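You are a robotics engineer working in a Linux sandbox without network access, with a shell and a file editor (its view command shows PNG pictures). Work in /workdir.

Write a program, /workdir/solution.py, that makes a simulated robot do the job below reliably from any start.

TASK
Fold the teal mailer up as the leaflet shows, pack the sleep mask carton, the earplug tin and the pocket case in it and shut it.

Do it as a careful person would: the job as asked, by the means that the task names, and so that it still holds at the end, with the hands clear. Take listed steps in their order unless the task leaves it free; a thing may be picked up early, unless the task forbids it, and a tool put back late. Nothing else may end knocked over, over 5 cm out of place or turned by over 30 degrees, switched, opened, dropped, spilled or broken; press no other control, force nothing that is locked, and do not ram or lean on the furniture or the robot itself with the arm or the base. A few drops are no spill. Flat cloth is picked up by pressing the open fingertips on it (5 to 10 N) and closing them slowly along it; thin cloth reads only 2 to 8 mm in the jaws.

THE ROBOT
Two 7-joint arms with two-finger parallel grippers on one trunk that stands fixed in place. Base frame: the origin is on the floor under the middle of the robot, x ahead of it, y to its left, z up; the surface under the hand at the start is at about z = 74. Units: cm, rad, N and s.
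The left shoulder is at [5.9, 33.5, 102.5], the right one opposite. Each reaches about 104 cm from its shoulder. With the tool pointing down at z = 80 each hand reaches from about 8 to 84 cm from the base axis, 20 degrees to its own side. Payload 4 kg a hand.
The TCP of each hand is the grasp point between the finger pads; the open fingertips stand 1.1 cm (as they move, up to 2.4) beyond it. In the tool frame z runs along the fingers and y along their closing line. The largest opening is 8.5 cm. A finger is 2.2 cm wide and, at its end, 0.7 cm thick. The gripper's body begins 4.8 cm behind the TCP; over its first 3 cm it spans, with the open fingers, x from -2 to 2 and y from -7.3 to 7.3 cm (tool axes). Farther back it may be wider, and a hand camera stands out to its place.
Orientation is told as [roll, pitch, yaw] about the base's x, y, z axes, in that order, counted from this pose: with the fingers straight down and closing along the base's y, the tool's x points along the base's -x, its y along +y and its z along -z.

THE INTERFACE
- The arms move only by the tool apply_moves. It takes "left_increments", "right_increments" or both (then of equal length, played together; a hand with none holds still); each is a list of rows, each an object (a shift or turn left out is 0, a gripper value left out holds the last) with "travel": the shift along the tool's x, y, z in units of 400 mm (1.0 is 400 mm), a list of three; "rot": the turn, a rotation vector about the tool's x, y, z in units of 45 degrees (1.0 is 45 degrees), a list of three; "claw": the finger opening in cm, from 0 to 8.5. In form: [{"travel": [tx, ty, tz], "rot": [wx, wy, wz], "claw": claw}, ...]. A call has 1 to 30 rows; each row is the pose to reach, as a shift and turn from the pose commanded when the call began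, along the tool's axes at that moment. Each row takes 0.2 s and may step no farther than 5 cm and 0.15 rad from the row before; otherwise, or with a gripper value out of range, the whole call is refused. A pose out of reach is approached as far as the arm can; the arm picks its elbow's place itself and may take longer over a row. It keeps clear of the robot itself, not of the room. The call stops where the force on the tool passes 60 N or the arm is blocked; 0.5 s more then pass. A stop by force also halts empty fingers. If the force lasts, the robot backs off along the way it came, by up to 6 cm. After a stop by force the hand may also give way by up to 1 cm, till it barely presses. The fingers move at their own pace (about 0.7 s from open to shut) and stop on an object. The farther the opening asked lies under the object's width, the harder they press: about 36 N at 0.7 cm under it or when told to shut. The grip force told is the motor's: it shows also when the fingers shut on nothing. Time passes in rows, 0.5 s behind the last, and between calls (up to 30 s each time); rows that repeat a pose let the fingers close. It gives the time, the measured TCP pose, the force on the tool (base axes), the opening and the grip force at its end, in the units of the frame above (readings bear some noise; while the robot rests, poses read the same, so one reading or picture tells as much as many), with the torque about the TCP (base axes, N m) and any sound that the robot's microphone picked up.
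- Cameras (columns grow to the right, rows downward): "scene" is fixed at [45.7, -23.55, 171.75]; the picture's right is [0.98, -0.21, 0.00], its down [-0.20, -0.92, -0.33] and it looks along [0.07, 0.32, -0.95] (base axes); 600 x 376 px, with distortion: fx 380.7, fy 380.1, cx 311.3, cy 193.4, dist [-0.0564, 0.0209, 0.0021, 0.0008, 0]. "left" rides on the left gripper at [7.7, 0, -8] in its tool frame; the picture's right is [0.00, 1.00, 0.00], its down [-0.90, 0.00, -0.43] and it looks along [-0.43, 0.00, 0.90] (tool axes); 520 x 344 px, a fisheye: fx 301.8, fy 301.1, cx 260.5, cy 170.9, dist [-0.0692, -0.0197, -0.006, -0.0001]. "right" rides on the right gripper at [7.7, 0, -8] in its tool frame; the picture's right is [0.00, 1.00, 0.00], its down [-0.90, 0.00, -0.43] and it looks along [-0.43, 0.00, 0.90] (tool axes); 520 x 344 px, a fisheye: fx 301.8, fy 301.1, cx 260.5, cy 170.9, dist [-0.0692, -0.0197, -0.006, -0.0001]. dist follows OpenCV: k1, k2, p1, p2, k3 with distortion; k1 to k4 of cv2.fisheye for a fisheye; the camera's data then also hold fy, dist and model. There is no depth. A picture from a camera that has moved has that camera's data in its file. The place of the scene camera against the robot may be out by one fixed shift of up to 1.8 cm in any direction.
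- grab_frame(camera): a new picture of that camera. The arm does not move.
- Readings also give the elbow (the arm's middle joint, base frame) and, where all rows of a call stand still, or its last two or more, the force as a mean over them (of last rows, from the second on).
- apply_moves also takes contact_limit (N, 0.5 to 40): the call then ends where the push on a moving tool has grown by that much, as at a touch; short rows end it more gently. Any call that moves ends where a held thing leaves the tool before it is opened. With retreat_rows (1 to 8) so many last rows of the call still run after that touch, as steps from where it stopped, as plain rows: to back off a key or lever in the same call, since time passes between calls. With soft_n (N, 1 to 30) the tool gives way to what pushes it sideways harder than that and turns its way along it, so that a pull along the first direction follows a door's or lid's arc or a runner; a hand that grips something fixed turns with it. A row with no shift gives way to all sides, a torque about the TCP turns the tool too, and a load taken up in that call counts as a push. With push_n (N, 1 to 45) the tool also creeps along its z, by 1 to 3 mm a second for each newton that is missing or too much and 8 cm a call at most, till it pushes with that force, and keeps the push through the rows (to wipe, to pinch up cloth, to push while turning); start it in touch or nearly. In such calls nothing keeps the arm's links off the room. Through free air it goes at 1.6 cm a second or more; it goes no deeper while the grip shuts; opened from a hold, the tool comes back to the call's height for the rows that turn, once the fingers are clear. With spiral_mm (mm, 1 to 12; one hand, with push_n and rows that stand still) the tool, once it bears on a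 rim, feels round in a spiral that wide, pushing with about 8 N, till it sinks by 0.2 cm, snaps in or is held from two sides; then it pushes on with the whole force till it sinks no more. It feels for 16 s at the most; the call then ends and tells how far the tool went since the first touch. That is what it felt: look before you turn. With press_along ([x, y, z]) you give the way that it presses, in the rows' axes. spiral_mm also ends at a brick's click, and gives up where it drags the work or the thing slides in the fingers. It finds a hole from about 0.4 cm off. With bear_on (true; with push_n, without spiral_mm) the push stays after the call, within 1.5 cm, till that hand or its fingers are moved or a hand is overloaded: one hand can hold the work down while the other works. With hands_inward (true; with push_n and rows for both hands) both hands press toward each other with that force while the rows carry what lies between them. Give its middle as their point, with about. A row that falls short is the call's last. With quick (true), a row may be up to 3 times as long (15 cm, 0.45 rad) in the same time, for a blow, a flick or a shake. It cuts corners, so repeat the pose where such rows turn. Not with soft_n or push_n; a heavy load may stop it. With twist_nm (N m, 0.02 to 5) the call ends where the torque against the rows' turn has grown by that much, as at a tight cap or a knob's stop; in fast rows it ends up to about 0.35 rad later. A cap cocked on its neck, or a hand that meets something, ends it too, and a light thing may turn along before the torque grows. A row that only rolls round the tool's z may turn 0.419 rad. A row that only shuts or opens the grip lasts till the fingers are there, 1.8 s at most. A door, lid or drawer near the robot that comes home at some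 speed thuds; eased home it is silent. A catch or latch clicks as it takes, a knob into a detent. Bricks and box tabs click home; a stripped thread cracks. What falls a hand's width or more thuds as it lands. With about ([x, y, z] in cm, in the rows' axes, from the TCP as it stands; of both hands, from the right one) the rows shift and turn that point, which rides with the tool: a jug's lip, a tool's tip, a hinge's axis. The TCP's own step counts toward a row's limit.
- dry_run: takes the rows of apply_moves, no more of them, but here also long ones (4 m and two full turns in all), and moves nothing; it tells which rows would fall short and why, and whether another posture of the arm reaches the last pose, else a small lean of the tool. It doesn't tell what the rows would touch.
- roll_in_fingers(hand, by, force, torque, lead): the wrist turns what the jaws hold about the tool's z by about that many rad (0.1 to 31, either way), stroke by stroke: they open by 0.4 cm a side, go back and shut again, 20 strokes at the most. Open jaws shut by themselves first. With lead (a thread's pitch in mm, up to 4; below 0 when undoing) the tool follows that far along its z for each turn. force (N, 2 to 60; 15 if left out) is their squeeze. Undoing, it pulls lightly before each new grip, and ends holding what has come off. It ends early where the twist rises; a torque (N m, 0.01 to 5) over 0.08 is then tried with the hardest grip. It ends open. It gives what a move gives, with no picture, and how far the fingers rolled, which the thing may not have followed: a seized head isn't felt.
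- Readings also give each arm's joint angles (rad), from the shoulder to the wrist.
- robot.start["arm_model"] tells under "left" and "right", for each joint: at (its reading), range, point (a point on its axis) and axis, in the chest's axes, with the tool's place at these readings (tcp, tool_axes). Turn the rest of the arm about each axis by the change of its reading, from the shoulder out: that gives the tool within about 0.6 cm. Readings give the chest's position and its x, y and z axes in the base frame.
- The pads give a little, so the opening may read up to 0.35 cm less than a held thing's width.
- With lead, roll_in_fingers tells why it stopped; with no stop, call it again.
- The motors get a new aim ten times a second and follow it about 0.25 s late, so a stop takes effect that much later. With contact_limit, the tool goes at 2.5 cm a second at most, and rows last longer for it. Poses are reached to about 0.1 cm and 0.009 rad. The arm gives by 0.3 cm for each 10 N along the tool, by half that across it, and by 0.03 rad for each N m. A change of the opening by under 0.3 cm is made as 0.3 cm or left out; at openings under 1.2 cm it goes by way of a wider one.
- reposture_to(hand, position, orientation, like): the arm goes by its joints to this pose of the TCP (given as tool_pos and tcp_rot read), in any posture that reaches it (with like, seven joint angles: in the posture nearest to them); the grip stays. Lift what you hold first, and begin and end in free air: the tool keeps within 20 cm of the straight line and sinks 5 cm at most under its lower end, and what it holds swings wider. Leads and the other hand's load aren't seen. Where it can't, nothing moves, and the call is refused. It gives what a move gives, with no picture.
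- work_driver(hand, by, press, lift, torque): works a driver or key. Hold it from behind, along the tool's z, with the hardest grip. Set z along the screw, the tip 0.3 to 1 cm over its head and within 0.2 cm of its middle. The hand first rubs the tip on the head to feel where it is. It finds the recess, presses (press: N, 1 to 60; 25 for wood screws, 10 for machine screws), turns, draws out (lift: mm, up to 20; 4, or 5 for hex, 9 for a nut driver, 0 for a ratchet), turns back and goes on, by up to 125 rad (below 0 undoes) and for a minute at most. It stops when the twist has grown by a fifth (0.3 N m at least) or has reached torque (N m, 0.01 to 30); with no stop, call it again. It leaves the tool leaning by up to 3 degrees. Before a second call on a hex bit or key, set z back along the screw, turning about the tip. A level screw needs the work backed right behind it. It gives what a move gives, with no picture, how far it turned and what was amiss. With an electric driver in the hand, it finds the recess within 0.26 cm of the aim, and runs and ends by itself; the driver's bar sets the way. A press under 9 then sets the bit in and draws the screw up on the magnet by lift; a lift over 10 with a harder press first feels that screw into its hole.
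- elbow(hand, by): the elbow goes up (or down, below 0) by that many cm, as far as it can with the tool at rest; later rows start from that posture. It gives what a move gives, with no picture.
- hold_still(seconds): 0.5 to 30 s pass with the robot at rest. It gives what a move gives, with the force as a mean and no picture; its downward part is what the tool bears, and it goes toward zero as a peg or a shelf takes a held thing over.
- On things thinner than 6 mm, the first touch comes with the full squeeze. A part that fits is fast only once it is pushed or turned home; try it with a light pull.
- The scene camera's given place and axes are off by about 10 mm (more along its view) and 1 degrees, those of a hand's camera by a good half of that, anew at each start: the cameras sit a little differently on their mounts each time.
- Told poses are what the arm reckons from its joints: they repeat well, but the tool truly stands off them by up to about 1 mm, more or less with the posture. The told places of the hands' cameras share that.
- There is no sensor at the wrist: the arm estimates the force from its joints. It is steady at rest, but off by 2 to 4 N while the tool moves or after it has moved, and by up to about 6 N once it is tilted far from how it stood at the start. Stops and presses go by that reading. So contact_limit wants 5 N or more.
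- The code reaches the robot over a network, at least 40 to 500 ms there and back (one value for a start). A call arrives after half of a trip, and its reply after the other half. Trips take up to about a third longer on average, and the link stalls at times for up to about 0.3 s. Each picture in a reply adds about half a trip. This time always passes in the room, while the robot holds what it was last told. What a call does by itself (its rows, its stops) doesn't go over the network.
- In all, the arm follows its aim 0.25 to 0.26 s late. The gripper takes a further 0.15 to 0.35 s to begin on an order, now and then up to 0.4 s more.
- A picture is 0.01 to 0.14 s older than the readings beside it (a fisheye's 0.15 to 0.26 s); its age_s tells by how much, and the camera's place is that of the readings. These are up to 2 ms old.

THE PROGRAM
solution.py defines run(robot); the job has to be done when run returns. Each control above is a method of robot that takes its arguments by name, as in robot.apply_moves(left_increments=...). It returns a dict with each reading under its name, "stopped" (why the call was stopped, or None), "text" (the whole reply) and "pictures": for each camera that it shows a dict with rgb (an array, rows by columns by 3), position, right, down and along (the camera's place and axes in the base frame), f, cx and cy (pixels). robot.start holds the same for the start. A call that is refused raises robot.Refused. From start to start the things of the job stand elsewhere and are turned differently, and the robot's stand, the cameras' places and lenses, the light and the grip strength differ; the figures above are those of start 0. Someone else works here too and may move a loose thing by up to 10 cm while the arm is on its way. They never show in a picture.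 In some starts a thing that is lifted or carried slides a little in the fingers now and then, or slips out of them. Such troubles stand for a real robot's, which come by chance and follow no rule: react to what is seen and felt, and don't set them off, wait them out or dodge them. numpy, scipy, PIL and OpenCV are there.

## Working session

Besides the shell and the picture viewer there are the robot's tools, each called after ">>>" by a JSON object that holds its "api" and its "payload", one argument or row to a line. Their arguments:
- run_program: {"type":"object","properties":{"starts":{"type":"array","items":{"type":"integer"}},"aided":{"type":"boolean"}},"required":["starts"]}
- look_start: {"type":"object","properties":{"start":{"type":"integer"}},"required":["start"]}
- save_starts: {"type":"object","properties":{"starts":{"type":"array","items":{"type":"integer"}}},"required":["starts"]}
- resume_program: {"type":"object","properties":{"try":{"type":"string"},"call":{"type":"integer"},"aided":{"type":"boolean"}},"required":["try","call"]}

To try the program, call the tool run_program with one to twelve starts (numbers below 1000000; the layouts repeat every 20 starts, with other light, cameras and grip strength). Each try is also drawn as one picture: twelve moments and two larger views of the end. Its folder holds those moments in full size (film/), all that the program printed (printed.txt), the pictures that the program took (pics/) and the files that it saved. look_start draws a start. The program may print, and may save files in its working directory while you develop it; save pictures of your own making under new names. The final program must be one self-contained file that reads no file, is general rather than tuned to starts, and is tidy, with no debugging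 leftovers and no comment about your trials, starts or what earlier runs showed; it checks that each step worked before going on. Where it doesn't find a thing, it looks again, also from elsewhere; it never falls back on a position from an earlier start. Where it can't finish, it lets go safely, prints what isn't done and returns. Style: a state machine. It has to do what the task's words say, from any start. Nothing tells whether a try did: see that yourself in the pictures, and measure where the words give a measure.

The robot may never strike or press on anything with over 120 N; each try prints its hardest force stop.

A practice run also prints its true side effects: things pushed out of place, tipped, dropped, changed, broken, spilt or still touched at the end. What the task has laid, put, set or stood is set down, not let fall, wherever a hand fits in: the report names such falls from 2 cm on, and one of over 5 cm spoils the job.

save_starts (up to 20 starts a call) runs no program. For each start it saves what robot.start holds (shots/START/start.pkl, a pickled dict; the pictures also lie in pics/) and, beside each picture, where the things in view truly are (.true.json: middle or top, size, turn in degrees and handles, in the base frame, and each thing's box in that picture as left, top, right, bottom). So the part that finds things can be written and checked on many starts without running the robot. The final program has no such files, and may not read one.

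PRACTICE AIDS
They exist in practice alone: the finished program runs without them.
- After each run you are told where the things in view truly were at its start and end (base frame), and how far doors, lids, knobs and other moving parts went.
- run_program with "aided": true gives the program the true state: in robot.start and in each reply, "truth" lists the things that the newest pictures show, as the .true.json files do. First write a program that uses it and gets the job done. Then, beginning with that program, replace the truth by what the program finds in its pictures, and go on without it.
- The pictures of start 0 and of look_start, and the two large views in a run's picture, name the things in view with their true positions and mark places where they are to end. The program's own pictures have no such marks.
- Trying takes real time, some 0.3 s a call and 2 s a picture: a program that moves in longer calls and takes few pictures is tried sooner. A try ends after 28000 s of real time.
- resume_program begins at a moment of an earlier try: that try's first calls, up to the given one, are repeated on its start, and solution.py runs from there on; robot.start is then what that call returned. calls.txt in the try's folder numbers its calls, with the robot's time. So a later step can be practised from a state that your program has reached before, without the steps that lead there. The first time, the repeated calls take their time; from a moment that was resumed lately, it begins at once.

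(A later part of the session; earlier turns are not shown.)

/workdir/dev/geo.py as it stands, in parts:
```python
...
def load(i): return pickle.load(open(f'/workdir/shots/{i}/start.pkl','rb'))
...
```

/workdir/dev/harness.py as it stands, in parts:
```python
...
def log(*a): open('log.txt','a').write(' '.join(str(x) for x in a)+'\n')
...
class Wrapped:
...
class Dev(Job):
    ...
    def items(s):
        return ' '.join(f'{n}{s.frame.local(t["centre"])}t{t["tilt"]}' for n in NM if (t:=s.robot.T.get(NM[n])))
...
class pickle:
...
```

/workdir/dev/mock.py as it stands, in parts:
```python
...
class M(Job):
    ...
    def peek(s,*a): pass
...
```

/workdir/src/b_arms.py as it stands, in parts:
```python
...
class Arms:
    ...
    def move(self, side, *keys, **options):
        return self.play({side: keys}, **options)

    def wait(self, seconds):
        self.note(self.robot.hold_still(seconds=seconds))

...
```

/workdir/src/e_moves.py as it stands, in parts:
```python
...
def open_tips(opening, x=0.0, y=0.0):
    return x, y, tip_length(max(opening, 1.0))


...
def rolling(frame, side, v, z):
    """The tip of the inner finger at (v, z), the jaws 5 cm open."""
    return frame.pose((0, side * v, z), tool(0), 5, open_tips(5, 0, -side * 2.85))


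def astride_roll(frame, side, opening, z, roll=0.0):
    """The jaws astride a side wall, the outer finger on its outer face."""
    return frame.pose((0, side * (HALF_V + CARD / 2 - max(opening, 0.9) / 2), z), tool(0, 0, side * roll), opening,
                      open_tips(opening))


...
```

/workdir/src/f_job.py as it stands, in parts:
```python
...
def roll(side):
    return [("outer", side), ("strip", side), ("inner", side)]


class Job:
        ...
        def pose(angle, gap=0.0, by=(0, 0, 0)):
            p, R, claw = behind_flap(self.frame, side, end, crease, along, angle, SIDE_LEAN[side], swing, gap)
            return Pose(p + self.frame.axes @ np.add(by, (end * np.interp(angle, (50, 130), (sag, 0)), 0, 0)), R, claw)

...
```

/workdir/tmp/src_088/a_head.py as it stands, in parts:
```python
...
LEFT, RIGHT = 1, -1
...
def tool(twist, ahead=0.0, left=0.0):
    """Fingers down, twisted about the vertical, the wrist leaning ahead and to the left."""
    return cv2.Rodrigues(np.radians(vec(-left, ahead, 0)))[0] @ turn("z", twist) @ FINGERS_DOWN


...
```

```bash
cd /workdir && cat src/c_vision.py src/d_things.py
```

```text
# ---------------------------------------------------------------- pictures

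class Picture:
    """A hand camera's picture, with the camera's place corrected by its mounting error."""

    def __init__(self, side, data, error):
        self.side, self.rgb = side, np.asarray(data["rgb"], np.float32)
        self.told = np.array(data["position"], float), np.array([data[k] for k in ("right", "down", "along")]).T
        self.focal, self.centre = vec(data["f"], data.get("fy", data["f"])), vec(data["cx"], data["cy"])
        self.dist = np.array(data["dist"], float)[:4]
        self.mount(error)
        red, green, blue = cv2.GaussianBlur(self.rgb, (0, 0), 0.8).transpose(2, 0, 1)
        self.light, self.greener = (red + green + blue) / 3, green - red
        self.white = np.percentile(self.light, 90)
        hue = (np.minimum(green, 1.25 * blue) - red) / (green + red + 0.06 * self.white)
        redder = cv2.morphologyEx((red - green) / (red + green + 0.2 * self.white), cv2.MORPH_TOPHAT, np.ones((9, 9)))
        self.cut = cv2.GaussianBlur(np.clip((redder - 0.04) / 0.12, 0, 1), (0, 0), 1.5)
        self.teal = np.clip((hue - 0.1) / 0.14, 0, 1) * np.clip((1.5 * green - blue) / (0.2 * green + 1), 0, 1)

    def mount(self, error):
        position, axes = self.told
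        self.position, self.axes = position + axes @ error[:3], axes @ cv2.Rodrigues(np.radians(error[3:]))[0]

    def project(self, points):
        c = (np.asarray(points, float) - self.position) @ self.axes
        radius = np.hypot(c[..., 0], c[..., 1]) + 1e-9
        angle = np.minimum(np.arctan2(radius, c[..., 2]), 1.3)
        bent = angle * np.polyval(np.r_[self.dist[::-1], 1], angle ** 2)
        return c[..., :2] * (bent / radius)[..., None] * self.focal + self.centre

    def sees(self, pixels, margin=3):
        height, width = self.light.shape
        inside = np.all((pixels > margin) & (pixels < vec(width - 1, height - 1) - margin), axis=-1)
        return inside & (np.linalg.norm((pixels - self.centre) / self.focal, axis=-1) < 0.88)

    @staticmethod
    def sample(image, pixels):
        pixels = np.ascontiguousarray(pixels, np.float32)
        return cv2.remap(image, pixels[..., 0], pixels[..., 1], cv2.INTER_LINEAR, borderMode=cv2.BORDER_REPLICATE)

    def from_above(self, image, grid):
        """An image laid on a grid of points in the room, and where the picture covers that grid."""
        pixels = self.project(grid)
        return self.sample(image, pixels), self.sees(pixels)


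def level_grid(xs, ys, z):
    x, y = np.meshgrid(xs, ys, indexing="ij")
    return np.stack([x, y, np.full(x.shape, z)], axis=-1)


# ---------------------------------------------------------------- the mailer's shape

CARD = 0.27
HALF_U, HALF_V = 5.65, 8.83          # the floor panel, from its middle to its creases
WALL, EAR_V, LID, LID_V = 6.3, 8.5, 10.95, 7.7
RIM = WALL + CARD / 2                # height of the lid's crease

Panel = namedtuple("Panel", "parent hinge outward outline")


def cut_pattern():
    """The flat blank: each panel with its parent, a point of its crease, its direction and its convex outline."""
    def across(*half):
        return list(half) + [(u, -v) for u, v in reversed(half)]

    panels = {
        "floor": Panel(None, (0, 0), (1, 0), across((-HALF_U, HALF_V), (HALF_U, HALF_V))),
        "front": Panel("floor", (-HALF_U, 0), (-1, 0), across((-HALF_U, EAR_V), (-11.9, EAR_V))),
        "back": Panel("floor", (HALF_U, 0), (1, 0), across((HALF_U, EAR_V), (11.95, EAR_V))),
        "lid": Panel("back", (11.95, 0), (1, 0), across((11.95, LID_V), (22.9, LID_V))),
        "tuck": Panel("lid", (22.9, 0), (1, 0), across((22.9, 7.2), (26.5, 7.2), (27.9, 6.6), (28.5, 5.2))),
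    }
    for side in HAND:
        def add(name, parent, hinge, outline):
            panels[name, side] = Panel(parent, (0, hinge * side), (0, side), [(u, v * side) for u, v in outline])

        for name, end in (("front", -1), ("back", 1)):
            add(name + " ear", name, EAR_V,
                [(u * end, v) for u, v in ((5.9, EAR_V), (5.9, 13.65), (10.1, 13.65), (11.6, 11.0), (11.6, EAR_V))])
        add("outer", "floor", HALF_V, [(-5.65, HALF_V), (-5.65, 15.13), (5.65, 15.13), (5.65, HALF_V)])
        add("strip", ("outer", side), 15.13, [(-5.2, 15.13), (-5.2, 15.83), (5.2, 15.83), (5.2, 15.13)])
        add("inner", ("strip", side), 15.83, [(-5.2, 15.83), (-5.1, 22.0), (5.1, 22.0), (5.2, 15.83)])
        add("wing", "lid", LID_V, [(12.3, LID_V), (13.1, 9.9), (14.8, 11.85), (16.8, 12.95), (20.3, 12.95), (22.1, LID_V)])
    return {name: Panel(p.parent, vec(*p.hinge, 0), vec(*p.outward, 0), np.c_[p.outline, np.zeros(len(p.outline))])
            for name, p in panels.items()}


PANELS = cut_pattern()
POSE_KEYS = ("x", "y", "yaw")


def outline_samples(name, spacing):
    """Points along a panel's outline, the outward direction at each, and whether the card is cut there."""
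    corners = PANELS[name].outline
    creases = [p for key, p in PANELS.items() if p.parent == name or (key == name and p.parent)]
    points, normals = [], []
    for a, b in zip(corners, np.roll(corners, -1, axis=0)):
        count = max(1, int(round(np.linalg.norm(b - a) / spacing)))
        normal = unit(np.cross(b - a, UP))
        points += [a + (b - a) * (i + 0.5) / count for i in range(count)]
        normals += [normal * np.sign(normal @ (a - corners.mean(axis=0)))] * count
    points = np.array(points)
    cut = np.all([abs((points - p.hinge) @ p.outward) > 0.01 for p in creases], axis=0)
    return points, np.array(normals), cut


SAMPLES = {name: outline_samples(name, 0.7) for name in PANELS}
CUTS = {name: points[cut] for name, (points, _, cut) in SAMPLES.items()}
CONTOURS = {name: np.array([a + (b - a) * t for a, b in zip(p.outline, np.roll(p.outline, -1, axis=0))
                            for t in np.arange(0, 1, 1 / np.ceil(np.linalg.norm(b - a) / 5))])
            for name, p in PANELS.items()}


def place_panels(state):
    """For a state (x, y, yaw and the angle of each crease), each panel's rotation and shift from the flat blank."""
    placed = {"floor": (turn("z", state["yaw"]), vec(state["x"], state["y"], TABLE + CARD / 2))}
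    for name, panel in PANELS.items():
        if panel.parent:
            R, t = placed[panel.parent]
            if state[name]:
                fold = turn((panel.outward[1], -panel.outward[0], 0), state[name])
                R, t = R @ fold, t + R @ (panel.hinge - fold @ panel.hinge)
            placed[name] = R, t
    return placed


def silhouette(picture, placed, scale=0.5):
    mask = np.zeros([int(n * scale) for n in picture.light.shape], np.uint8)
    contours = [CONTOURS[name] @ R.T + t for name, (R, t) in placed.items()]
    pixels = np.round(((picture.project(np.vstack(contours)) + 0.5) * scale - 0.5) * 8).astype(np.int32)
    for polygon in np.split(pixels, np.cumsum([len(c) for c in contours])[:-1]):
        cv2.fillPoly(mask, [polygon], 1, shift=3)
    return mask


def hidden(points, eye, placed):
    """Which points some panel hides from the eye."""
    covered = np.zeros(len(points), bool)
    for name, (R, t) in placed.items():
        p, e = (points - t) @ R, (eye - t) @ R
        crosses = (p[:, 2] * e[2] < 0) & (abs(p[:, 2]) > 0.05)
        hits = p[crosses] + (e - p[crosses]) * (p[crosses, 2] / (p[crosses, 2] - e[2]))[:, None]
        corners = PANELS[name].outline
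        edges, to_hits = np.roll(corners, -1, axis=0) - corners, hits[:, None] - corners
        turns = edges[:, 0] * to_hits[..., 1] - edges[:, 1] * to_hits[..., 0]
        covered[crosses] |= np.all(turns > 0, axis=1) | np.all(turns < 0, axis=1)
    return covered


# ---------------------------------------------------------------- fitting the shape to pictures

def evidence(picture):
    """Per pixel, at half size: positive on teal, negative on bright ground, nearly neutral on the dark fingers."""
    bright = np.clip((picture.light / picture.white - 0.25) / 0.2, 0.12, 1)
    return cv2.resize(picture.teal - (1 - picture.teal) * bright, None, fx=0.5, fy=0.5, interpolation=cv2.INTER_AREA)


def fit_outline(pictures, state, spans):
    """Search each key of `spans` within that distance of its value.

    The silhouette has to cover just the teal, and the card's cut edges have to lie on thin brown lines.
    """
    maps, start, state = [evidence(p) for p in pictures], state, dict(state)

    def score(trial):
        placed = place_panels(trial)
        cuts = np.vstack([CUTS[name] @ R.T + t for name, (R, t) in placed.items()])
        cuts = cuts[cuts[:, 2] > TABLE + 2.5]
        total = -10 * sum(((trial[k] - start[k]) / spans[k]) ** 2 for k in spans)
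        for picture, image in zip(pictures, maps):
            total += cv2.sumElems(image * silhouette(picture, placed))[0]
            if len(cuts):
                total += 10 * np.multiply(*picture.from_above(picture.cut, cuts[None])).sum()
        return total

    best = score(state)
    for width in (1.0, 1.0, 0.4, 0.15):
        for key, span in spans.items():
            for value in state[key] + np.linspace(-1, 1, 2 * max(4, int(span * width / 5))) * span * width:
                trial = {**state, key: value}
                possible = key in POSE_KEYS or -70 < value < (94 if key == "lid" else 112)
                if possible and abs(value - start[key]) <= 1.2 * span and (gain := score(trial)) > best:
                    state, best = trial, gain
    return state, best


def match_edges(picture, placed, reach):
    """Where the teal ends near each visible edge: (panel, points on it, pixels, normals, weights) for each panel."""
    mask = silhouette(picture, placed, 1.0)
    steps = np.arange(-reach - 2, reach + 2.5, 0.5)
    matches = []
    for name, (R, t) in placed.items():
        points, normals, cut = SAMPLES[name]
        face = points + UP * CARD / 2 * np.sign(((picture.position - t) @ R)[2])
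        world, outward = face @ R.T + t, normals @ R.T
        pixels = picture.project(world)
        along = picture.project(world + 0.1 * np.cross(R[:, 2], outward)) - pixels
        across = along[:, ::-1] * vec(1, -1) / (np.linalg.norm(along, axis=1, keepdims=True) + 1e-9)
        inward = np.sum((picture.project(world - outward) - pixels) * across, axis=1)
        across *= -np.sign(inward)[:, None]
        cut_face = np.sum((picture.project((2 * points - face) @ R.T + t) - pixels) * across, axis=1)
        free = picture.sample(mask, (pixels + 3 * across)[None])[0] == 0
        use = picture.sees(pixels) & (abs(inward) > 1.5) & (free | (cut & (cut_face > 1.5)))
        use &= ~hidden(world, picture.position, placed)
        if not use.any():
            continue
        lines = pixels[use, None] + across[use, None] * steps[:, None]
        teal, greener = picture.sample(picture.teal, lines), picture.sample(picture.greener, lines)
        drop = (teal[:, :-8] + teal[:, 1:-7] + teal[:, 2:-6] - teal[:, 6:-2] - teal[:, 7:-1] - teal[:, 8:]) / 3
        liked = drop * (1 - 0.4 * (steps[4:-4] / reach) ** 2)
        near = abs(steps[4:-4] - steps[4:-4][liked.argmax(axis=1), None]) <= 2
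        weight = np.maximum(greener[:, 3:-5] - greener[:, 5:-3], 0) ** 3 * near + 1e-9 * near
        offset = np.sum(weight * steps[4:-4], axis=1) / weight.sum(axis=1)
        found = np.max(drop * near, axis=1) > 0.4
        matches.append((name, face[use], pixels[use] + across[use] * offset[:, None], across[use], found))
    return matches


def fit_edges(pictures, state, spans, errors=None, reaches=(10, 7, 5, 3, 3)):
    """Refine the keys of `spans` on the card's edges; with `errors`, also the cameras' mounting errors.

    Returns the state and the share of the expected edge points that were found in place.
    """
    keys = list(spans)
    cameras = list(errors or ())
    values = np.r_[[state[k] for k in keys], [e for side in cameras for e in errors[side]]]
    start, sigma = values.copy(), np.r_[[min(5, spans[k]) for k in keys], ([0.5] * 3 + [0.6] * 3) * len(cameras)]

    def apply(v):
        for picture in pictures if cameras else ():
            picture.mount(v[len(keys):].reshape(-1, 6)[cameras.index(picture.side)])
        return place_panels({**state, **dict(zip(keys, v))})

    def misses(v):
        placed = apply(v)
        return np.concatenate([np.zeros(0)] + [
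            np.sum((picture.project(face @ placed[name][0].T + placed[name][1]) - pixels) * across, axis=1)
            for picture, (name, face, pixels, across, _) in matches])

    for reach in reaches:
        placed = apply(values)
        matches = [(picture, match) for picture in pictures for match in match_edges(picture, placed, reach)]
        found = np.concatenate([np.zeros(0, bool)] + [match[4] for _, match in matches])
        miss = misses(values)
        jacobian = np.array([(misses(values + 0.02 * d) - miss) / 0.02 for d in np.eye(len(values))]).T
        change = np.zeros(len(values))
        for _ in range(6):
            weight = 0.25 * found / (1 + ((miss + jacobian @ change) / (0.3 * reach)) ** 2) ** 2
            change = -np.linalg.solve((jacobian.T * weight) @ jacobian + np.diag(sigma ** -2.0),
                                      (jacobian.T * weight) @ miss + (values - start) / sigma ** 2)
        values = values + change
    support = np.sum(found & (abs(misses(values)) < 2)) / max(len(found), 30)
    for i, side in enumerate(cameras):
        errors[side] = values[len(keys):].reshape(-1, 6)[i]
    return {**state, **dict(zip(keys, values))}, support


def fit_mailer(pictures, expected, before, spans):
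    """Fit near the expected state. If that fits badly, the mailer may have been moved, or still be as it was before."""
    spans = {"x": 2.0, "y": 2.0, "yaw": 6.0, **spans}
    near = fit_outline(pictures, expected, spans)
    state, support = fit_edges(pictures, near[0], spans)
    if support > 0.62:
        return state, support
    fits = [near]
    for guess in (expected, before):
        for dx, dy in ((0, 0), (8, 0), (-8, 0), (0, 8), (0, -8)):
            moved = {**guess, "x": expected["x"] + dx, "y": expected["y"] + dy, "yaw": expected["yaw"]}
            fits.append(fit_outline(pictures, fit_outline(pictures, moved, {"x": 7, "y": 7, "yaw": 25})[0], spans))
    return fit_edges(pictures, max(fits, key=lambda fit: fit[1])[0], spans)


def flat_blank(x=0.0, y=0.0, yaw=0.0):
    return {"x": x, "y": y, "yaw": yaw, **{name: 0.0 for name in PANELS if name != "floor"}}


def find_mailer(pictures):
    """Search the whole table for the flat blank. Returns its rough state."""
    grid = level_grid(np.arange(10, 90, 0.5), np.arange(-45, 80, 0.5), TABLE + CARD)
    teal = np.max([np.multiply(*p.from_above(p.teal, grid)) for p in pictures], axis=0) > 0.5
    count, labels, stats, _ = cv2.connectedComponentsWithStats(teal.astype(np.uint8))
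    if count < 2 or stats[1:, cv2.CC_STAT_AREA].max() < 400:
        raise Trouble("the mailer is not in sight")
    middle = grid[labels == 1 + stats[1:, cv2.CC_STAT_AREA].argmax()].mean(axis=0)
    trials = []
    for yaw in range(-180, 180, 30):
        offset = turn("z", yaw) @ np.vstack([points for points, _, _ in SAMPLES.values()]).mean(axis=0)
        trial = flat_blank(*(middle - offset)[:2], yaw)
        trials.append(fit_outline(pictures, trial, {"yaw": 18, "x": 5, "y": 5}))
    return fit_outline(pictures, max(trials, key=lambda trial: trial[1])[0], {"yaw": 8, "x": 3, "y": 3})[0]


# ---------------------------------------------------------------- the table and the three things

def find_table_edge(pictures):
    """The x at which the dark floor gives way to the bright table top, or None."""
    xs = np.arange(6, 50, 0.25)
    grid = level_grid(xs, np.arange(-25, 50, 1.0), TABLE)
    votes = np.zeros(len(xs) - 4)
    for picture in pictures:
        light, seen = picture.from_above(picture.light, grid)
        plain = seen & (picture.from_above(picture.teal, grid)[0] < 0.3)
        step = (light[4:] > 1.4 * light[:-4]) & (light[4:] > 0.45 * picture.white)
        votes += np.sum(step & plain[4:] & plain[:-4], axis=1)
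    votes = np.convolve(votes, [1, 2, 3, 2, 1], "same") / 9
    return xs[votes.argmax() + 2] if votes.max() > 40 else None


Thing = namedtuple("Thing", "length width grip symmetry upper lower")
Place = namedtuple("Place", "x y yaw top")

THICK, TRAY_FLOOR = 1.8, 0.4
THINGS = {                           # the outline that shows, and how far under the top its far and near edges lie
    "carton": Thing(9.5, 4.8, grip=4.8, symmetry=180, upper=0.1, lower=1.9),
    "tin": Thing(4.8, 4.8, grip=5.3, symmetry=15, upper=0.1, lower=0.1),
    "case": Thing(3.35, 3.35, grip=3.5, symmetry=90, upper=0.6, lower=1.7),
}


def likeness(picture, name):
    """Per pixel, from 0 to 1, how much the colour is that of the navy carton, the orange tin or the purple case."""
    ground = (picture.light > 0.6 * picture.white) & (picture.teal < 0.1)
    rgb = cv2.GaussianBlur(picture.rgb, (0, 0), 1.0) / np.median(picture.rgb[ground], axis=0) + 0.02
    red, green, blue = rgb.transpose(2, 0, 1)

    def above(value, low, high):
        return np.clip((value - low) / (high - low), 0, 1)

    def near(image, size):
        return cv2.dilate(cv2.blur(image, (5, 5)), np.ones((size, size)))

    orange = above(red / blue, 1.5, 2.8) * above(red, 0.5, 0.7)
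    if name == "tin":
        return orange
    navy = above(blue / np.maximum(red, green), 1.2, 1.45)
    darker = (1 - green / cv2.morphologyEx(green, cv2.MORPH_CLOSE, np.ones((101, 101)))) * (1 - picture.teal)
    if name == "carton":
        return np.maximum(navy, near(navy, 17) * above(darker, 0.35, 0.65))
    purple = above(np.minimum(red, blue) / green, 1.01, 1.07) * above(darker, 0.05, 0.15)
    shiny = 0.7 * above(darker, 0.2, 0.45) * above(green, 0.12, 0.2) * (1 - near(orange, 21))
    return np.max([purple, shiny, near(purple, 17) * above(darker, 0.35, 0.65)], axis=0) * (1 - near(navy, 9))


def rim(name):
    """Points round a thing's outline and the outward direction at each."""
    length, width = THINGS[name][:2]
    if name == "tin":
        normals = np.array([[*cos_sin(angle), 0] for angle in range(0, 360, 10)])
        return normals * length / 2, normals
    normals = np.repeat([(1, 0, 0), (-1, 0, 0), (0, 1, 0), (0, -1, 0)], 9, axis=0)
    along = np.tile(np.linspace(-0.8, 0.8, 9), 4)[:, None] * normals[:, [1, 0, 2]]
    return (normals + along) * vec(length / 2, width / 2, 0), normals


def find_thing(pictures, name, near, within, top=TRAY_FLOOR + THICK, least=0.42):
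    """A thing's place in a square round `near`, or None. Several pictures also tell how high it lies."""
    thing, maps, (points, normals), cell = THINGS[name], [likeness(p, name) for p in pictures], rim(name), 0.25
    grid = level_grid(*[np.arange(c - within - 6, c + within + 6, cell) for c in near[:2]], TABLE + top - thing.upper)
    views = [p.from_above(m, grid) for p, m in zip(pictures, maps)]
    plan = (sum(m * seen for m, seen in views) / np.maximum(sum(seen for _, seen in views), 1)).astype(np.float32)
    trials = []
    for yaw in range(0, thing.symmetry, 10):
        kernel = np.zeros((61, 61), np.float32)
        for offset in (-0.9, -0.5, 0.7, 1.1):
            cells = np.round((points + offset * normals) @ turn("z", yaw).T / cell).astype(int) + 30
            np.add.at(kernel, (cells[:, 0], cells[:, 1]), -np.sign(offset))
        match = cv2.filter2D(plan, -1, kernel)[24:-24, 24:-24]
        trials.append((match.max(), *grid[24:-24, 24:-24].reshape(-1, 3)[match.argmax(), :2], yaw, top))

    def contrast(place, band):
        R = turn("z", place[2])
        outline, outward = vec(*place[:2], TABLE + place[3]) + points @ R.T, normals @ R.T
        steps = []
        for picture, image in zip(pictures, maps):
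            faces_us = np.sum((picture.position - outline) * outward, axis=1, keepdims=True) > 0
            offsets = band * vec(-1, -0.6, -0.2, 0.2, 0.6, 1)[:, None, None] * outward
            values, seen = picture.from_above(image, outline - UP * np.where(faces_us, thing.lower, thing.upper) + offsets)
            steps.append((values[:3].mean(axis=0) - values[3:].mean(axis=0))[seen.all(axis=0)])
        steps = np.concatenate(steps)
        return steps.sum() / max(len(steps), 0.7 * len(points)) - (0.02 if len(pictures) > 1 else 1) * (place[3] - top) ** 2

    place = vec(*max(trials)[1:])
    for band in (1.4, 0.5):
        simplex = place + band * np.vstack([np.zeros(4), np.diag([0.8, 0.8, 10, 0.4])])
        place = minimize(lambda p: -contrast(p, band), place, method="Nelder-Mead",
                         options=dict(initial_simplex=simplex, xatol=0.02, fatol=0.001)).x
    CONTRAST.append(contrast(place, 0.5))
    return Place(*place) if contrast(place, 0.5) > least else None


CONTRAST = []


def tray_outline(places):
    """The tray lies across the carton, with the tin in its middle and the other two at its ends."""
    carton, tin, case = (vec(*places[name][:2]) for name in THINGS)
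    axis = vec(*cos_sin(places["carton"].yaw + 90))
    axis *= np.sign(axis @ (tin + case - 2 * carton))
    middle = np.median([carton + 7.4 * axis, tin, case - 7.1 * axis], axis=0)
    return Frame(*middle, places["carton"].yaw).world(
        [(7.3 * a, 12.3 * b, 0) for k in np.linspace(-1, 1, 25) for a, b in ((k, 1), (k, -1), (1, k), (-1, k))])[:, :2]


def grasp_frame(name, places):
    """Where to take a thing: a frame on it, u pointing away from the hand's camera, with room for both fingers."""
    thing, place = THINGS[name], places[name]
    others = [Frame(*p[:3]).world(rim(other)[0] * 1.05) for other, p in places.items() if other != name]
    fingers = [(u, side * (thing.grip / 2 + out), 0) for u in (-1.1, 0, 1.1) for out in (0.5, 1.4) for side in HAND]

    def merit(frame):
        room = [np.linalg.norm(frame.world(fingers)[:, None] - outline, axis=2).min() for outline in others]
        return min([1.2] + room) - 0.002 * abs(frame.yaw + 30)

    yaws = 12 - (12 - place.yaw) % thing.symmetry - np.arange(0, 180, thing.symmetry)
    return max((Frame(place.x, place.y, yaw) for yaw in yaws), key=merit)
```

```bash
cd /workdir && ls runs | tail -20; cat runs/094*/log.txt | cut -c1-260; echo; cat runs/092*/log.txt | cut -c1-260; grep -n "==\|click" runs/088_start106/log.txt | cut -c1-200 | head -40
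```

```text
084_start12
085_start12
086_start9
087_start12
088_start106
088_start108
088_start109
088_start110
088_start111
088_start113
088_start115
088_start116
088_start117
088_start119
089_start119
090_start119
091_start119
092_start106
093_start119
094_start106
resume /workdir/runs/092_start106/ckpt0170.pkl 0.0
170 == roll_side (-1,) try0 t=462
  179 look [44.9 26.7 -0.3] err [ 0.  -0.  -0.3] sup 0.78 BA 66/68
  189 half |l[-5.7  3.3  3.1] F[ 1.  1. -1.] o0.29 |r[-0.1 -7.4  6.2] F[-1. -1.  2.] o5.04 [44.9, 26.7, 74.1] 0 t 0 rs59 ri35 ro91 rbe101 lo5 
  197 upright |l[2.7 8.7 3.2] F[2. 2. 6.] o0.31 |r[-0.2 -7.5  6.1] F[-2. -0.  0.] o4.97 [44.8, 26.8, 74.1] 0 t 0 rs62 lbe90 rbe90 rw-3 
  213 pressed |l[2.8 8.6 3.3] F[1. 0. 5.] o0.29 |r[-0.1 -8.4  0.6] F[-6. -4. 13.] o0.96 [44.8, 26.7, 74.1] 0 t 0 ri114 rfe90 rs66 BA90 
  215 eased |l[2.8 8.6 3.3] F[0. 1. 5.] o0.29 |r[-0.1 -8.4  0.6] F[-2.  1. -2.] o1.35 [44.8, 26.7, 74.2] 0 t 0 rs63 
  222 pressed |l[2.7 8.6 3.2] F[2. 0. 6.] o0.29 |r[-0.1 -8.5  0.7] F[-4. -4. 13.] o0.96 [44.8, 26.7, 74.1] 1 t 0 ri117 
  224 eased |l[2.7 8.6 3.2] F[1. 0. 7.] o0.29 |r[-0.2 -8.5  0.7] F[-0.  1. -3.] o1.27 [44.8, 26.7, 74.2] 1 t 0 ri115 
  231 pressed |l[2.7 8.6 3.2] F[3. 0. 9.] o0.29 |r[-0.2 -8.5  0.6] F[-7. -4. 11.] o0.96 [44.8, 26.7, 74.1] 1 t 0 ri117 
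  233 eased |l[2.7 8.6 3.2] F[3. 0. 8.] o0.29 |r[-0.2 -8.5  0.7] F[-1.  1. -2.] o1.33 [44.8, 26.7, 74.2] 1 t 0 ri115 
  240 pressed |l[2.7 8.6 3.2] F[2. 1. 7.] o0.31 |r[-0.2 -8.5  0.6] F[-5. -5. 12.] o0.96 [44.8, 26.7, 74.1] 1 t 0  
  242 eased |l[2.7 8.6 3.2] F[1. 1. 8.] o0.31 |r[-0.1 -8.5  0.6] F[-2.  0. -3.] o1.33 [44.8, 26.7, 74.2] 1 t 0  
  TROUBLE 243 the tabs do not click home ['roll_side:1266', 'lock_side:1237'] |l[2.7 8.6 3.2] F[1. 1. 8.] o0.31 |r[-0.2 -8.4  0.7] F[-2.  0. -3.] o1.33

resume /workdir/runs/088_start106/ckpt0170.pkl 0.1
170 == roll_side (-1,) try0 t=462
  179 look [44.8 26.6 -0.1] err [-0.1 -0.1 -0.1] sup 0.76 BA 66/68
  189 half |l[-5.5  3.4  3.2] F[2. 1. 1.] o0.29 |r[-0.1 -7.4  6.2] F[-2. -0.  3.] o5.07 [45.0, 26.7, 74.2] 0 t 0 rs59 ri34 ro91 rbe101 lo5 
  197 upright |l[2.6 8.6 3.2] F[2. 1. 5.] o0.29 |r[-0.2 -7.6  6.1] F[-2.  1. -1.] o5.07 [44.8, 26.8, 74.2] 0 t 1 rs63 lbe90 rbe90 rw-3 
   ! 227 ['left hand out of reach, approached as far as the arm can: row 1 (row 1: joint 4 at its end (1 is at the shoulder); short by 0.3 cm and 0.052 rad)']
  TROUBLE 231 the tabs do not click home ['roll_side:1261', 'lock_side:1232'] |l[2.5 8.6 3.1] F[ 1. -1. 10.] o0.29 |r[-0.1 -8.5  0.6] F[-1.  2. -2.] o0.91
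1:0 == survey () try0 t=0
2:21 == find_tray () try0 t=52
5:39 == square_up () try0 t=84
8:54 == raise_front_wall () try0 t=109
11:80 == raise_back_wall () try0 t=192
13:103 == crease_back_wall () try0 t=250
16:120 == fold_ears (1,) try0 t=297
19:144 == fold_ears (-1,) try0 t=376
22:170 == roll_side (-1,) try0 t=462
25:  TROUBLE 226 the tabs do not click home ['roll_side:1254', 'lock_side:1226'] |l[2.8 8.6 3.2] F[0. 1. 4.] o0.29 |r[-0.  -8.5  0.8] F[-1.  1.  2.] o0.91
26:232 == roll_side (-1,) try1 t=601
29:   ! 257 ['heard: click, click']
30:  TROUBLE 286 the tabs do not click home ['roll_side:1254', 'lock_side:1226'] |l[2.8 8.7 3.2] F[3. 2. 5.] o0.29 |r[ 0.  -8.5  0.7] F[-2. -1.  2.] o0.96
31:292 == roll_side (-1,) try2 t=730
34:  TROUBLE 346 the tabs do not click home ['roll_side:1254', 'lock_side:1226'] |l[2.8 8.6 3.3] F[2. 0. 5.] o0.29 |r[-0.1 -8.5  0.7] F[-3.  0. -1.] o0.96
35:352 == roll_side (-1,) try3 t=858
38:  TROUBLE 406 the tabs do not click home ['roll_side:1254', 'lock_side:1226'] |l[2.8 8.6 3.2] F[2. 1. 4.] o0.29 |r[-0.2 -8.5  0.6] F[-3.  1. -1.] o0.96
39:412 == roll_side (-1,) try4 t=983
```

```bash
cd /workdir && sed -n 1,45p runs/094_start106/calls.txt | cut -c1-150; python3 - <<'E'
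import pickle,sys
c=pickle.load(open('/workdir/runs/094_start106/ckpt0170.pkl','rb'))
print(c['job'].keys(), c['job']['box'])
E
ls runs/094_start106; cat dev/ed.py
```

```text
1 3.6 s apply_moves
2 19.0 s reposture_to
3 21.3 s reposture_to
4 24.3 s apply_moves
5 24.4 s grab_frame
6 24.5 s grab_frame
7 28.2 s apply_moves
8 29.6 s apply_moves
9 29.7 s grab_frame
10 32.7 s apply_moves
11 32.9 s grab_frame
12 36.1 s apply_moves
13 36.2 s grab_frame
14 39.7 s apply_moves
15 43.5 s apply_moves
16 43.6 s grab_frame
17 46.6 s apply_moves
18 46.7 s grab_frame
19 49.9 s apply_moves
20 50.0 s grab_frame
21 52.1 s hold_still
22 56.3 s apply_moves
23 57.4 s reposture_to
24 58.7 s reposture_to
25 59.5 s apply_moves
26 62.5 s apply_moves
27 62.6 s grab_frame
28 65.7 s apply_moves
29 65.8 s grab_frame
30 69.0 s apply_moves
31 69.1 s grab_frame
32 70.2 s apply_moves
33 75.6 s apply_moves
34 75.7 s grab_frame
35 78.7 s apply_moves
36 78.8 s grab_frame
37 82.0 s apply_moves
38 82.1 s grab_frame
39 83.6 s hold_still
40 86.9 s apply_moves
41 87.7 s reposture_to
42 90.1 s reposture_to
43 93.7 s apply_moves
44 93.8 s grab_frame
45 93.9 s grab_frame
dict_keys(['errors', 'box', 'edge', 'tray', 'places', 'before', 'state', 'tries', 'sname', 'seen']) {'x': np.float64(44.85869384077158), 'y': np.float64(26.63276502164237), 'yaw': np.float64(-0.1390640961941927), 'front': np.float64(91.62690001780128), 'back': np.float64(65.72048819912317), 'lid': np.float64(6.4272730828159395), 'tuck': 0.0, ('front ear', 1): np.float64(96.04186673865549), ('back ear', 1): np.float64(91.25845665199307), ('outer', 1): 0.0, ('strip', 1): 0.0, ('inner', 1): 0.0, ('wing', 1): 0.0, ('front ear', -1): np.float64(102.99630786167181), ('back ear', -1): np.float64(88.675397947384), ('outer', -1): 0.0, ('strip', -1): 0.0, ('inner',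 -1): 0.0, ('wing', -1): 0.0}
calls.txt
ckpt0170.pkl
film
film.png
joints.txt
log.txt
look0179.pkl
pics
printed.txt
solution.py
def sub(f,a,b,n=1):
    f=f if '/' in f else __import__('glob').glob(f'/workdir/src/{f}_*.py')[0]
    s=open(f).read(); assert s.count(a)>=1,(f,a); open(f,'w').write(s.replace(a,b) if n==0 else s.replace(a,b,n))
def between(f,a,b,new):
    f=f if '/' in f else __import__('glob').glob(f'/workdir/src/{f}_*.py')[0]
    s=open(f).read(); i=s.index(a); j=s.index(b,i+1); open(f,'w').write(s[:i]+new+s[j:])
```

```bash
cd /workdir && cat > tmp/x_pre.py <<'E'

def run(robot):
    job=Dev(Wrapped(robot)); c=pickle.load(open('/workdir/runs/094_start106/ckpt0170.pkl','rb'))
    job.__dict__.update(c['job']); job.sname='roll'; job.seen={}
    lk=pickle.load(open('/workdir/runs/094_start106/look0179.pkl','rb')); job.box.update(lk['fit'])
    arms,frame,side=job.arms,job.frame,RIGHT
    def pk(t):
        job.seen={k:v for k,v in job.seen.items() if k not in roll(side)}; job.peek(t)
    def two(v,z,o): return frame.pose((0, side * v, z), tool(0), o, open_tips(o, 0, -side * (o/2+0.35)))
    try:
        pk('start')
        arms.move(side,two(4.7,7.4,5),step=1); pk('up')
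        arms.move(side,two(4.7,7.4,2.7)); pk('narrow')
        arms.move(side,two(4.7,6.4,2.7),step=0.3); pk('press')
        arms.move(side,two(4.7,6.0,2.7),step=0.3); pk('press2')
        arms.wait(5); pk('waited')
        arms.move(side,two(4.7,7.4,2.7)); pk('up')
        arms.move(side,two(4.7,7.4,5)); 
        arms.move(side, rolling(frame, side, 4.7, 5), step=1); pk('5')
        arms.move(side, rolling(frame, side, 4.7, 3.5), step=1); pk('3.5')
        for opening, z in ((4.6, 1.6), (3.8, 1.0), (3.0, 0.8), (2.3, 0.8), (1.7, 0.8), (1.3, 0.8),(0.95,0.7)):
            arms.move(side, astride_roll(frame, side, opening, z), step=0.5); pk(f'o{opening}')
        arms.wait(3); pk('end')
    except Exception: log(traceback.format_exc()[-900:])
E
dev/mk "PEEK=['roll']; STOP=None; TRUTH=False; HALT=True; CAMS=('scene',)" tmp/x_pre.py; sed -n 194,199p runs/094_start106/calls.txt
```

```text
194 520.6 s apply_moves
195 522.0 s apply_moves
196 524.4 s apply_moves
197 524.5 s grab_frame
198 525.9 s apply_moves
199 527.7 s apply_moves
```

>>> {"api": "resume_program", "payload": {
  "try": "094_start106",
  "call": 196,
  "aided": true
}}

```text
start 106: the program ran to its end; ended at 554 s after 34 calls; force stops 0; side effects: order box lid is still touched; order box left back ear is still touched; order box right side is still touched; order box right inner is still touched; picture: runs/095_start106/film.png
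truly, at the start (base frame, cm): teal mailer middle [41.0, 30.4, 74.1], turned -86.0 degrees; sleep mask carton middle [46.2, -4.3, 75.3], turned -78.0 degrees; teal mailer inside top [41.4, 30.4, 74.3], turned -86.0 degrees; earplug tin middle [38.8, -5.6, 75.3], turned -90.0 degrees; pocket case middle [32.0, -7.1, 75.3], turned -74.0 degrees; order tray middle [39.3, -5.5, 74.5], turned -80.0 degrees; teal mailer right inner wall middle [42.2, 11.5, 74.1], turned to 0.0 degrees (shut 90.0, open 0.0); teal mailer right wall top middle [42.0, 14.9, 74.1], turned to 0.0 degrees (shut 90.0, open 0.0); teal mailer right outer wall middle [41.7, 18.4, 74.1], turned to -0.0 degrees (shut 90.0, open 0.0); teal mailer right back ear middle [50.3, 19.9, 74.1], turned to 0.0 degrees (shut 90.0, open 0.0); teal mailer left back ear middle [48.9, 41.9, 74.1], turned to 0.0 degrees (shut 90.0, open 0.0); teal mailer left wall top middle [40.0, 45.8, 74.1], turned to 0.0 degrees (shut 90.0, open 0.0); teal mailer left outer wall middle [40.2, 42.3, 74.1], turned to -0.0 degrees (shut 90.0, open 0.0); teal mailer left inner wall middle [39.7, 49.2, 74.1], turned to 0.0 degrees (shut 90.0, open 0.0); teal mailer right front ear middle [33.0, 18.8, 74.1], turned to -0.0 degrees (shut 90.0, open 0.0); teal mailer left lid wing middle [57.8, 41.5, 74.1], turned to 0.0 degrees (shut 90.0, open 0.0)
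truly, at the end (base frame, cm): teal mailer middle [44.9, 26.7, 74.1], turned -89.0 degrees; sleep mask carton middle [46.2, -4.3, 75.3], turned -78.0 degrees; teal mailer inside top [45.3, 26.7, 74.3], turned -89.0 degrees; earplug tin middle [38.8, -5.6, 75.3], turned -90.0 degrees; pocket case middle [32.0, -7.1, 75.3], turned -74.0 degrees; teal mailer right outer wall middle [45.1, 17.9, 77.3], turned to 90.0 degrees (shut 90.0, open 0.0); teal mailer right inner wall middle [45.1, 18.5, 77.6], turned to 111.6 degrees (shut 90.0, open 0.0); teal mailer left back ear middle [47.8, 35.3, 77.1], turned to 88.9 degrees (shut 90.0, open 0.0); teal mailer right front ear middle [42.0, 18.1, 77.2], turned to 89.6 degrees (shut 90.0, open 0.0); teal mailer right back ear middle [48.2, 18.3, 77.1], turned to 89.6 degrees (shut 90.0, open 0.0); teal mailer right wall top middle [45.1, 18.2, 80.6], turned to 68.4 degrees (shut 90.0, open 0.0); teal mailer left front ear middle [41.6, 35.0, 77.2], turned to 91.8 degrees (shut 90.0, open 0.0); teal mailer left outer wall middle [44.6, 38.7, 74.4], turned to 4.5 degrees (shut 90.0, open 0.0); teal mailer left lid wing middle [50.1, 36.9, 86.0], turned to -0.0 degrees (shut 90.0, open 0.0); teal mailer left wall top middle [44.5, 42.2, 74.7], turned to 0.9 degrees (shut 90.0, open 0.0); teal mailer back wall middle [50.5, 26.8, 77.3], turned to 91.3 degrees (shut 90.0, open 0.0)
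truly, parts that move: teal mailer right inner wall turns from 90 (shut) to 0 (open) degrees: 0 at the start, 0 to 111.6 on the way, 111.6 at the end; teal mailer right wall top turns from 90 (shut) to 0 (open) degrees: 0 at the start, 0 to 71.2 on the way, 68.4 at the end; teal mailer right outer wall turns from 90 (shut) to 0 (open) degrees: -0 at the start, -0 to 90.7 on the way, 90 at the end; teal mailer right back ear turns from 90 (shut) to 0 (open) degrees: 0 at the start, 0 to 100.6 on the way, 89.6 at the end; teal mailer left back ear turns from 90 (shut) to 0 (open) degrees: 0 at the start, 0 to 91.7 on the way, 88.9 at the end; teal mailer left wall top turns from 90 (shut) to 0 (open) degrees: 0 at the start, -0.2 to 1.1 on the way, 0.9 at the end; teal mailer left outer wall turns from 90 (shut) to 0 (open) degrees: -0 at the start, -0 to 17.7 on the way, 4.5 at the end; teal mailer left inner wall turns from 90 (shut) to 0 (open) degrees: 0 at the start, 0 to 0.2 on the way, 0.2 at the end
```

```bash
cd /workdir && cat runs/095*/log.txt | cut -c1-220
```

```text
  1 start |l[2.7 8.7 3.2] F[2. 2. 6.] o0.31 |r[-0.2 -7.5  6.1] F[-2. -0.  0.] o4.97 [44.8, 26.8, 74.1] 0 t 0 rs62 lbe90 ri36 ro90 lfe92 rfe101 rbe90 lo5 rw-3 
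  3 up |l[2.7 8.7 3.2] F[1. 1. 7.] o0.31 |r[ 0.1 -7.6  7.1] F[-3. -0. -2.] o4.97 [44.7, 26.8, 74.2] 0 t 0 rs55 ri27 ro90 
  5 narrow |l[2.7 8.7 3.2] F[1. 1. 6.] o0.31 |r[ 0.  -6.4  7.4] F[-2.  0. -1.] o2.68 [44.7, 26.8, 74.1] 0 t 0 ri27 rs54 ro90 
  7 press |l[2.7 8.7 3.2] F[1. 1. 6.] o0.31 |r[ 0.  -6.4  6.9] F[-5. -0.  8.] o2.68 [44.7, 26.8, 74.1] 0 t 0 ri34 rs56 ro90 
  9 press2 |l[2.7 8.7 3.2] F[2. 1. 6.] o0.31 |r[ 0.1 -6.4  6.8] F[-6. -1. 13.] o2.68 [44.7, 26.8, 74.1] 0 t 0 ri29 rs62 ro90 
  11 waited |l[2.7 8.7 3.2] F[2. 1. 6.] o0.31 |r[ 0.1 -6.3  6.7] F[-6. -1. 12.] o2.73 [44.8, 26.8, 74.1] 0 t 0 ri26 rs66 ro90 
  13 up |l[2.7 8.7 3.2] F[1. 1. 5.] o0.31 |r[ 0.2 -6.5  7.3] F[-3. -1. -3.] o2.68 [44.8, 26.8, 74.2] 0 t 0 ri25 rs58 ro90 
  16 5 |l[2.7 8.7 3.2] F[1. 1. 6.] o0.31 |r[ 0.1 -7.5  5. ] F[-3. -1.  4.] o4.99 [44.8, 26.8, 74.1] 0 t 0 rs68 ri48 ro90 rw-1 
  18 3.5 |l[2.7 8.7 3.2] F[1. 1. 6.] o0.31 |r[ 0.1 -7.5  3.3] F[-4.  1.  1.] o4.99 [44.8, 26.8, 74.1] 0 t 0 rs69 ri66 ro90 
  20 o4.6 |l[2.7 8.7 3.2] F[1. 1. 6.] o0.31 |r[ 0.  -6.6  1.3] F[-3.  3. -1.] o4.60 [44.8, 26.8, 74.1] 0 t 0 ri72 ro90 rs71 rfe98 BA91 
  22 o3.8 |l[2.7 8.7 3.2] F[1. 1. 6.] o0.31 |r[ 0.1 -7.   0.9] F[-0.  2.  1.] o3.80 [44.8, 26.8, 74.1] 1 t 0 ri81 ro90 rs71 rfe96 
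  24 o3.0 |l[2.7 8.7 3.2] F[1. 1. 6.] o0.31 |r[ 0.1 -7.5  0.7] F[-4.  1.  0.] o3.04 [44.8, 26.8, 74.2] 1 t 0 ri90 ro90 rfe94 rs71 
  26 o2.3 |l[2.7 8.6 3.2] F[0. 0. 6.] o0.31 |r[ 0.1 -7.8  0.8] F[-2. -0. -2.] o2.37 [44.9, 26.7, 74.2] 1 t 0 ri96 ro90 rfe92 rs71 
  28 o1.7 |l[2.7 8.7 3.2] F[0. 0. 6.] o0.31 |r[ 0.2 -8.2  0.8] F[-2. -1. -1.] o1.72 [44.9, 26.7, 74.2] 2 t 0 ri102 ro90 rs71 
  30 o1.3 |l[2.7 8.7 3.2] F[0. 1. 6.] o0.31 |r[ 0.1 -8.4  0.8] F[-1. -2. -2.] o1.20 [44.9, 26.7, 74.2] 1 t 0 ro90 ri108 rfe90 rs69 
  32 o0.95 |l[2.7 8.7 3.2] F[0. 0. 5.] o0.31 |r[ 0.1 -8.5  0.8] F[-2.  2.  0.] o0.96 [44.9, 26.7, 74.1] 1 t 0 ro90 ri111 rs69 
  34 end |l[2.7 8.7 3.2] F[0. 0. 4.] o0.31 |r[ 0.1 -8.5  0.7] F[-1.  2.  0.] o0.96 [44.9, 26.7, 74.1] 1 t 0 ro90 ri112 rs68 
```

```bash
cd /workdir && python3 - <<'E'
s=open('tmp/x_pre.py').read()
s=s.replace("""        arms.move(side,two(4.7,6.0,2.7),step=0.3); pk('press2')
        arms.wait(5); pk('waited')""","""        arms.move(side,two(4.7,5.6,2.7),step=0.3); pk('press2')
        arms.move(side,two(4.7,4.8,2.7),step=0.3); pk('press3')
        arms.wait(5); pk('waited'); job.seen={}; job.peek('all',('scene','left','right'))
        log({k:(v['centre'],v.get('now')) for k,v in job.robot.T.items() if 'ear' in k or 'wall' in k})""")
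open('tmp/x_pre.py','w').write(s)
E
dev/mk "PEEK=['roll']; STOP=None; TRUTH=False; HALT=True; CAMS=('scene',)" tmp/x_pre.py
```

```text
(no output)
```

>>> {"api": "resume_program", "payload": {
  "try": "094_start106",
  "call": 196,
  "aided": true
}}

```text
start 106: the program ran to its end; ended at 560 s after 41 calls; force stops 0; side effects: order box left back ear is still touched; order box right side is still touched; order box right inner is still touched; picture: runs/096_start106/film.png
truly, at the start (base frame, cm): teal mailer middle [41.0, 30.4, 74.1], turned -86.0 degrees; sleep mask carton middle [46.2, -4.3, 75.3], turned -78.0 degrees; teal mailer inside top [41.4, 30.4, 74.3], turned -86.0 degrees; earplug tin middle [38.8, -5.6, 75.3], turned -90.0 degrees; pocket case middle [32.0, -7.1, 75.3], turned -74.0 degrees; order tray middle [39.3, -5.5, 74.5], turned -80.0 degrees; teal mailer right inner wall middle [42.2, 11.5, 74.1], turned to 0.0 degrees (shut 90.0, open 0.0); teal mailer right wall top middle [42.0, 14.9, 74.1], turned to 0.0 degrees (shut 90.0, open 0.0); teal mailer right outer wall middle [41.7, 18.4, 74.1], turned to -0.0 degrees (shut 90.0, open 0.0); teal mailer right back ear middle [50.3, 19.9, 74.1], turned to 0.0 degrees (shut 90.0, open 0.0); teal mailer left back ear middle [48.9, 41.9, 74.1], turned to 0.0 degrees (shut 90.0, open 0.0); teal mailer left wall top middle [40.0, 45.8, 74.1], turned to 0.0 degrees (shut 90.0, open 0.0); teal mailer left outer wall middle [40.2, 42.3, 74.1], turned to -0.0 degrees (shut 90.0, open 0.0); teal mailer left inner wall middle [39.7, 49.2, 74.1], turned to 0.0 degrees (shut 90.0, open 0.0); teal mailer right front ear middle [33.0, 18.8, 74.1], turned to -0.0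 degrees (shut 90.0, open 0.0); teal mailer left lid wing middle [57.8, 41.5, 74.1], turned to 0.0 degrees (shut 90.0, open 0.0)
truly, at the end (base frame, cm): teal mailer middle [44.9, 26.7, 74.2], turned -89.0 degrees; sleep mask carton middle [46.2, -4.3, 75.3], turned -78.0 degrees; teal mailer inside top [45.3, 26.7, 74.3], turned -89.0 degrees; earplug tin middle [38.8, -5.6, 75.3], turned -90.0 degrees; pocket case middle [32.0, -7.1, 75.3], turned -74.0 degrees; teal mailer right outer wall middle [45.1, 17.9, 77.3], turned to 90.0 degrees (shut 90.0, open 0.0); teal mailer right inner wall middle [45.1, 18.5, 77.6], turned to 109.4 degrees (shut 90.0, open 0.0); teal mailer left back ear middle [47.8, 35.3, 77.1], turned to 88.8 degrees (shut 90.0, open 0.0); teal mailer right front ear middle [42.0, 18.1, 77.2], turned to 89.6 degrees (shut 90.0, open 0.0); teal mailer right back ear middle [48.2, 18.3, 77.1], turned to 89.6 degrees (shut 90.0, open 0.0); teal mailer right wall top middle [45.1, 18.2, 80.6], turned to 70.7 degrees (shut 90.0, open 0.0); teal mailer left front ear middle [41.6, 35.0, 77.2], turned to 91.8 degrees (shut 90.0, open 0.0); teal mailer left outer wall middle [44.6, 38.7, 74.4], turned to 4.5 degrees (shut 90.0, open 0.0); teal mailer left lid wing middle [50.0, 36.9, 86.0], turned to -0.0 degrees (shut 90.0, open 0.0); teal mailer left wall top middle [44.5, 42.2, 74.7], turned to 0.9 degrees (shut 90.0, open 0.0); teal mailer back wall middle [50.5, 26.8, 77.3], turned to 90.6 degrees (shut 90.0, open 0.0)
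truly, parts that move: teal mailer right inner wall turns from 90 (shut) to 0 (open) degrees: 0 at the start, 0 to 109.6 on the way, 109.4 at the end; teal mailer right wall top turns from 90 (shut) to 0 (open) degrees: 0 at the start, 0 to 98.6 on the way, 70.7 at the end; teal mailer right outer wall turns from 90 (shut) to 0 (open) degrees: -0 at the start, -0 to 90.4 on the way, 90 at the end; teal mailer right back ear turns from 90 (shut) to 0 (open) degrees: 0 at the start, 0 to 90 on the way, 89.6 at the end; teal mailer left back ear turns from 90 (shut) to 0 (open) degrees: 0 at the start, 0 to 90 on the way, 88.8 at the end; teal mailer left wall top turns from 90 (shut) to 0 (open) degrees: 0 at the start, 0 to 1 on the way, 0.9 at the end; teal mailer left outer wall turns from 90 (shut) to 0 (open) degrees: -0 at the start, -0 to 4.6 on the way, 4.5 at the end; teal mailer left inner wall turns from 90 (shut) to 0 (open) degrees: 0 at the start, 0 to 0 on the way, 0 at the end
```

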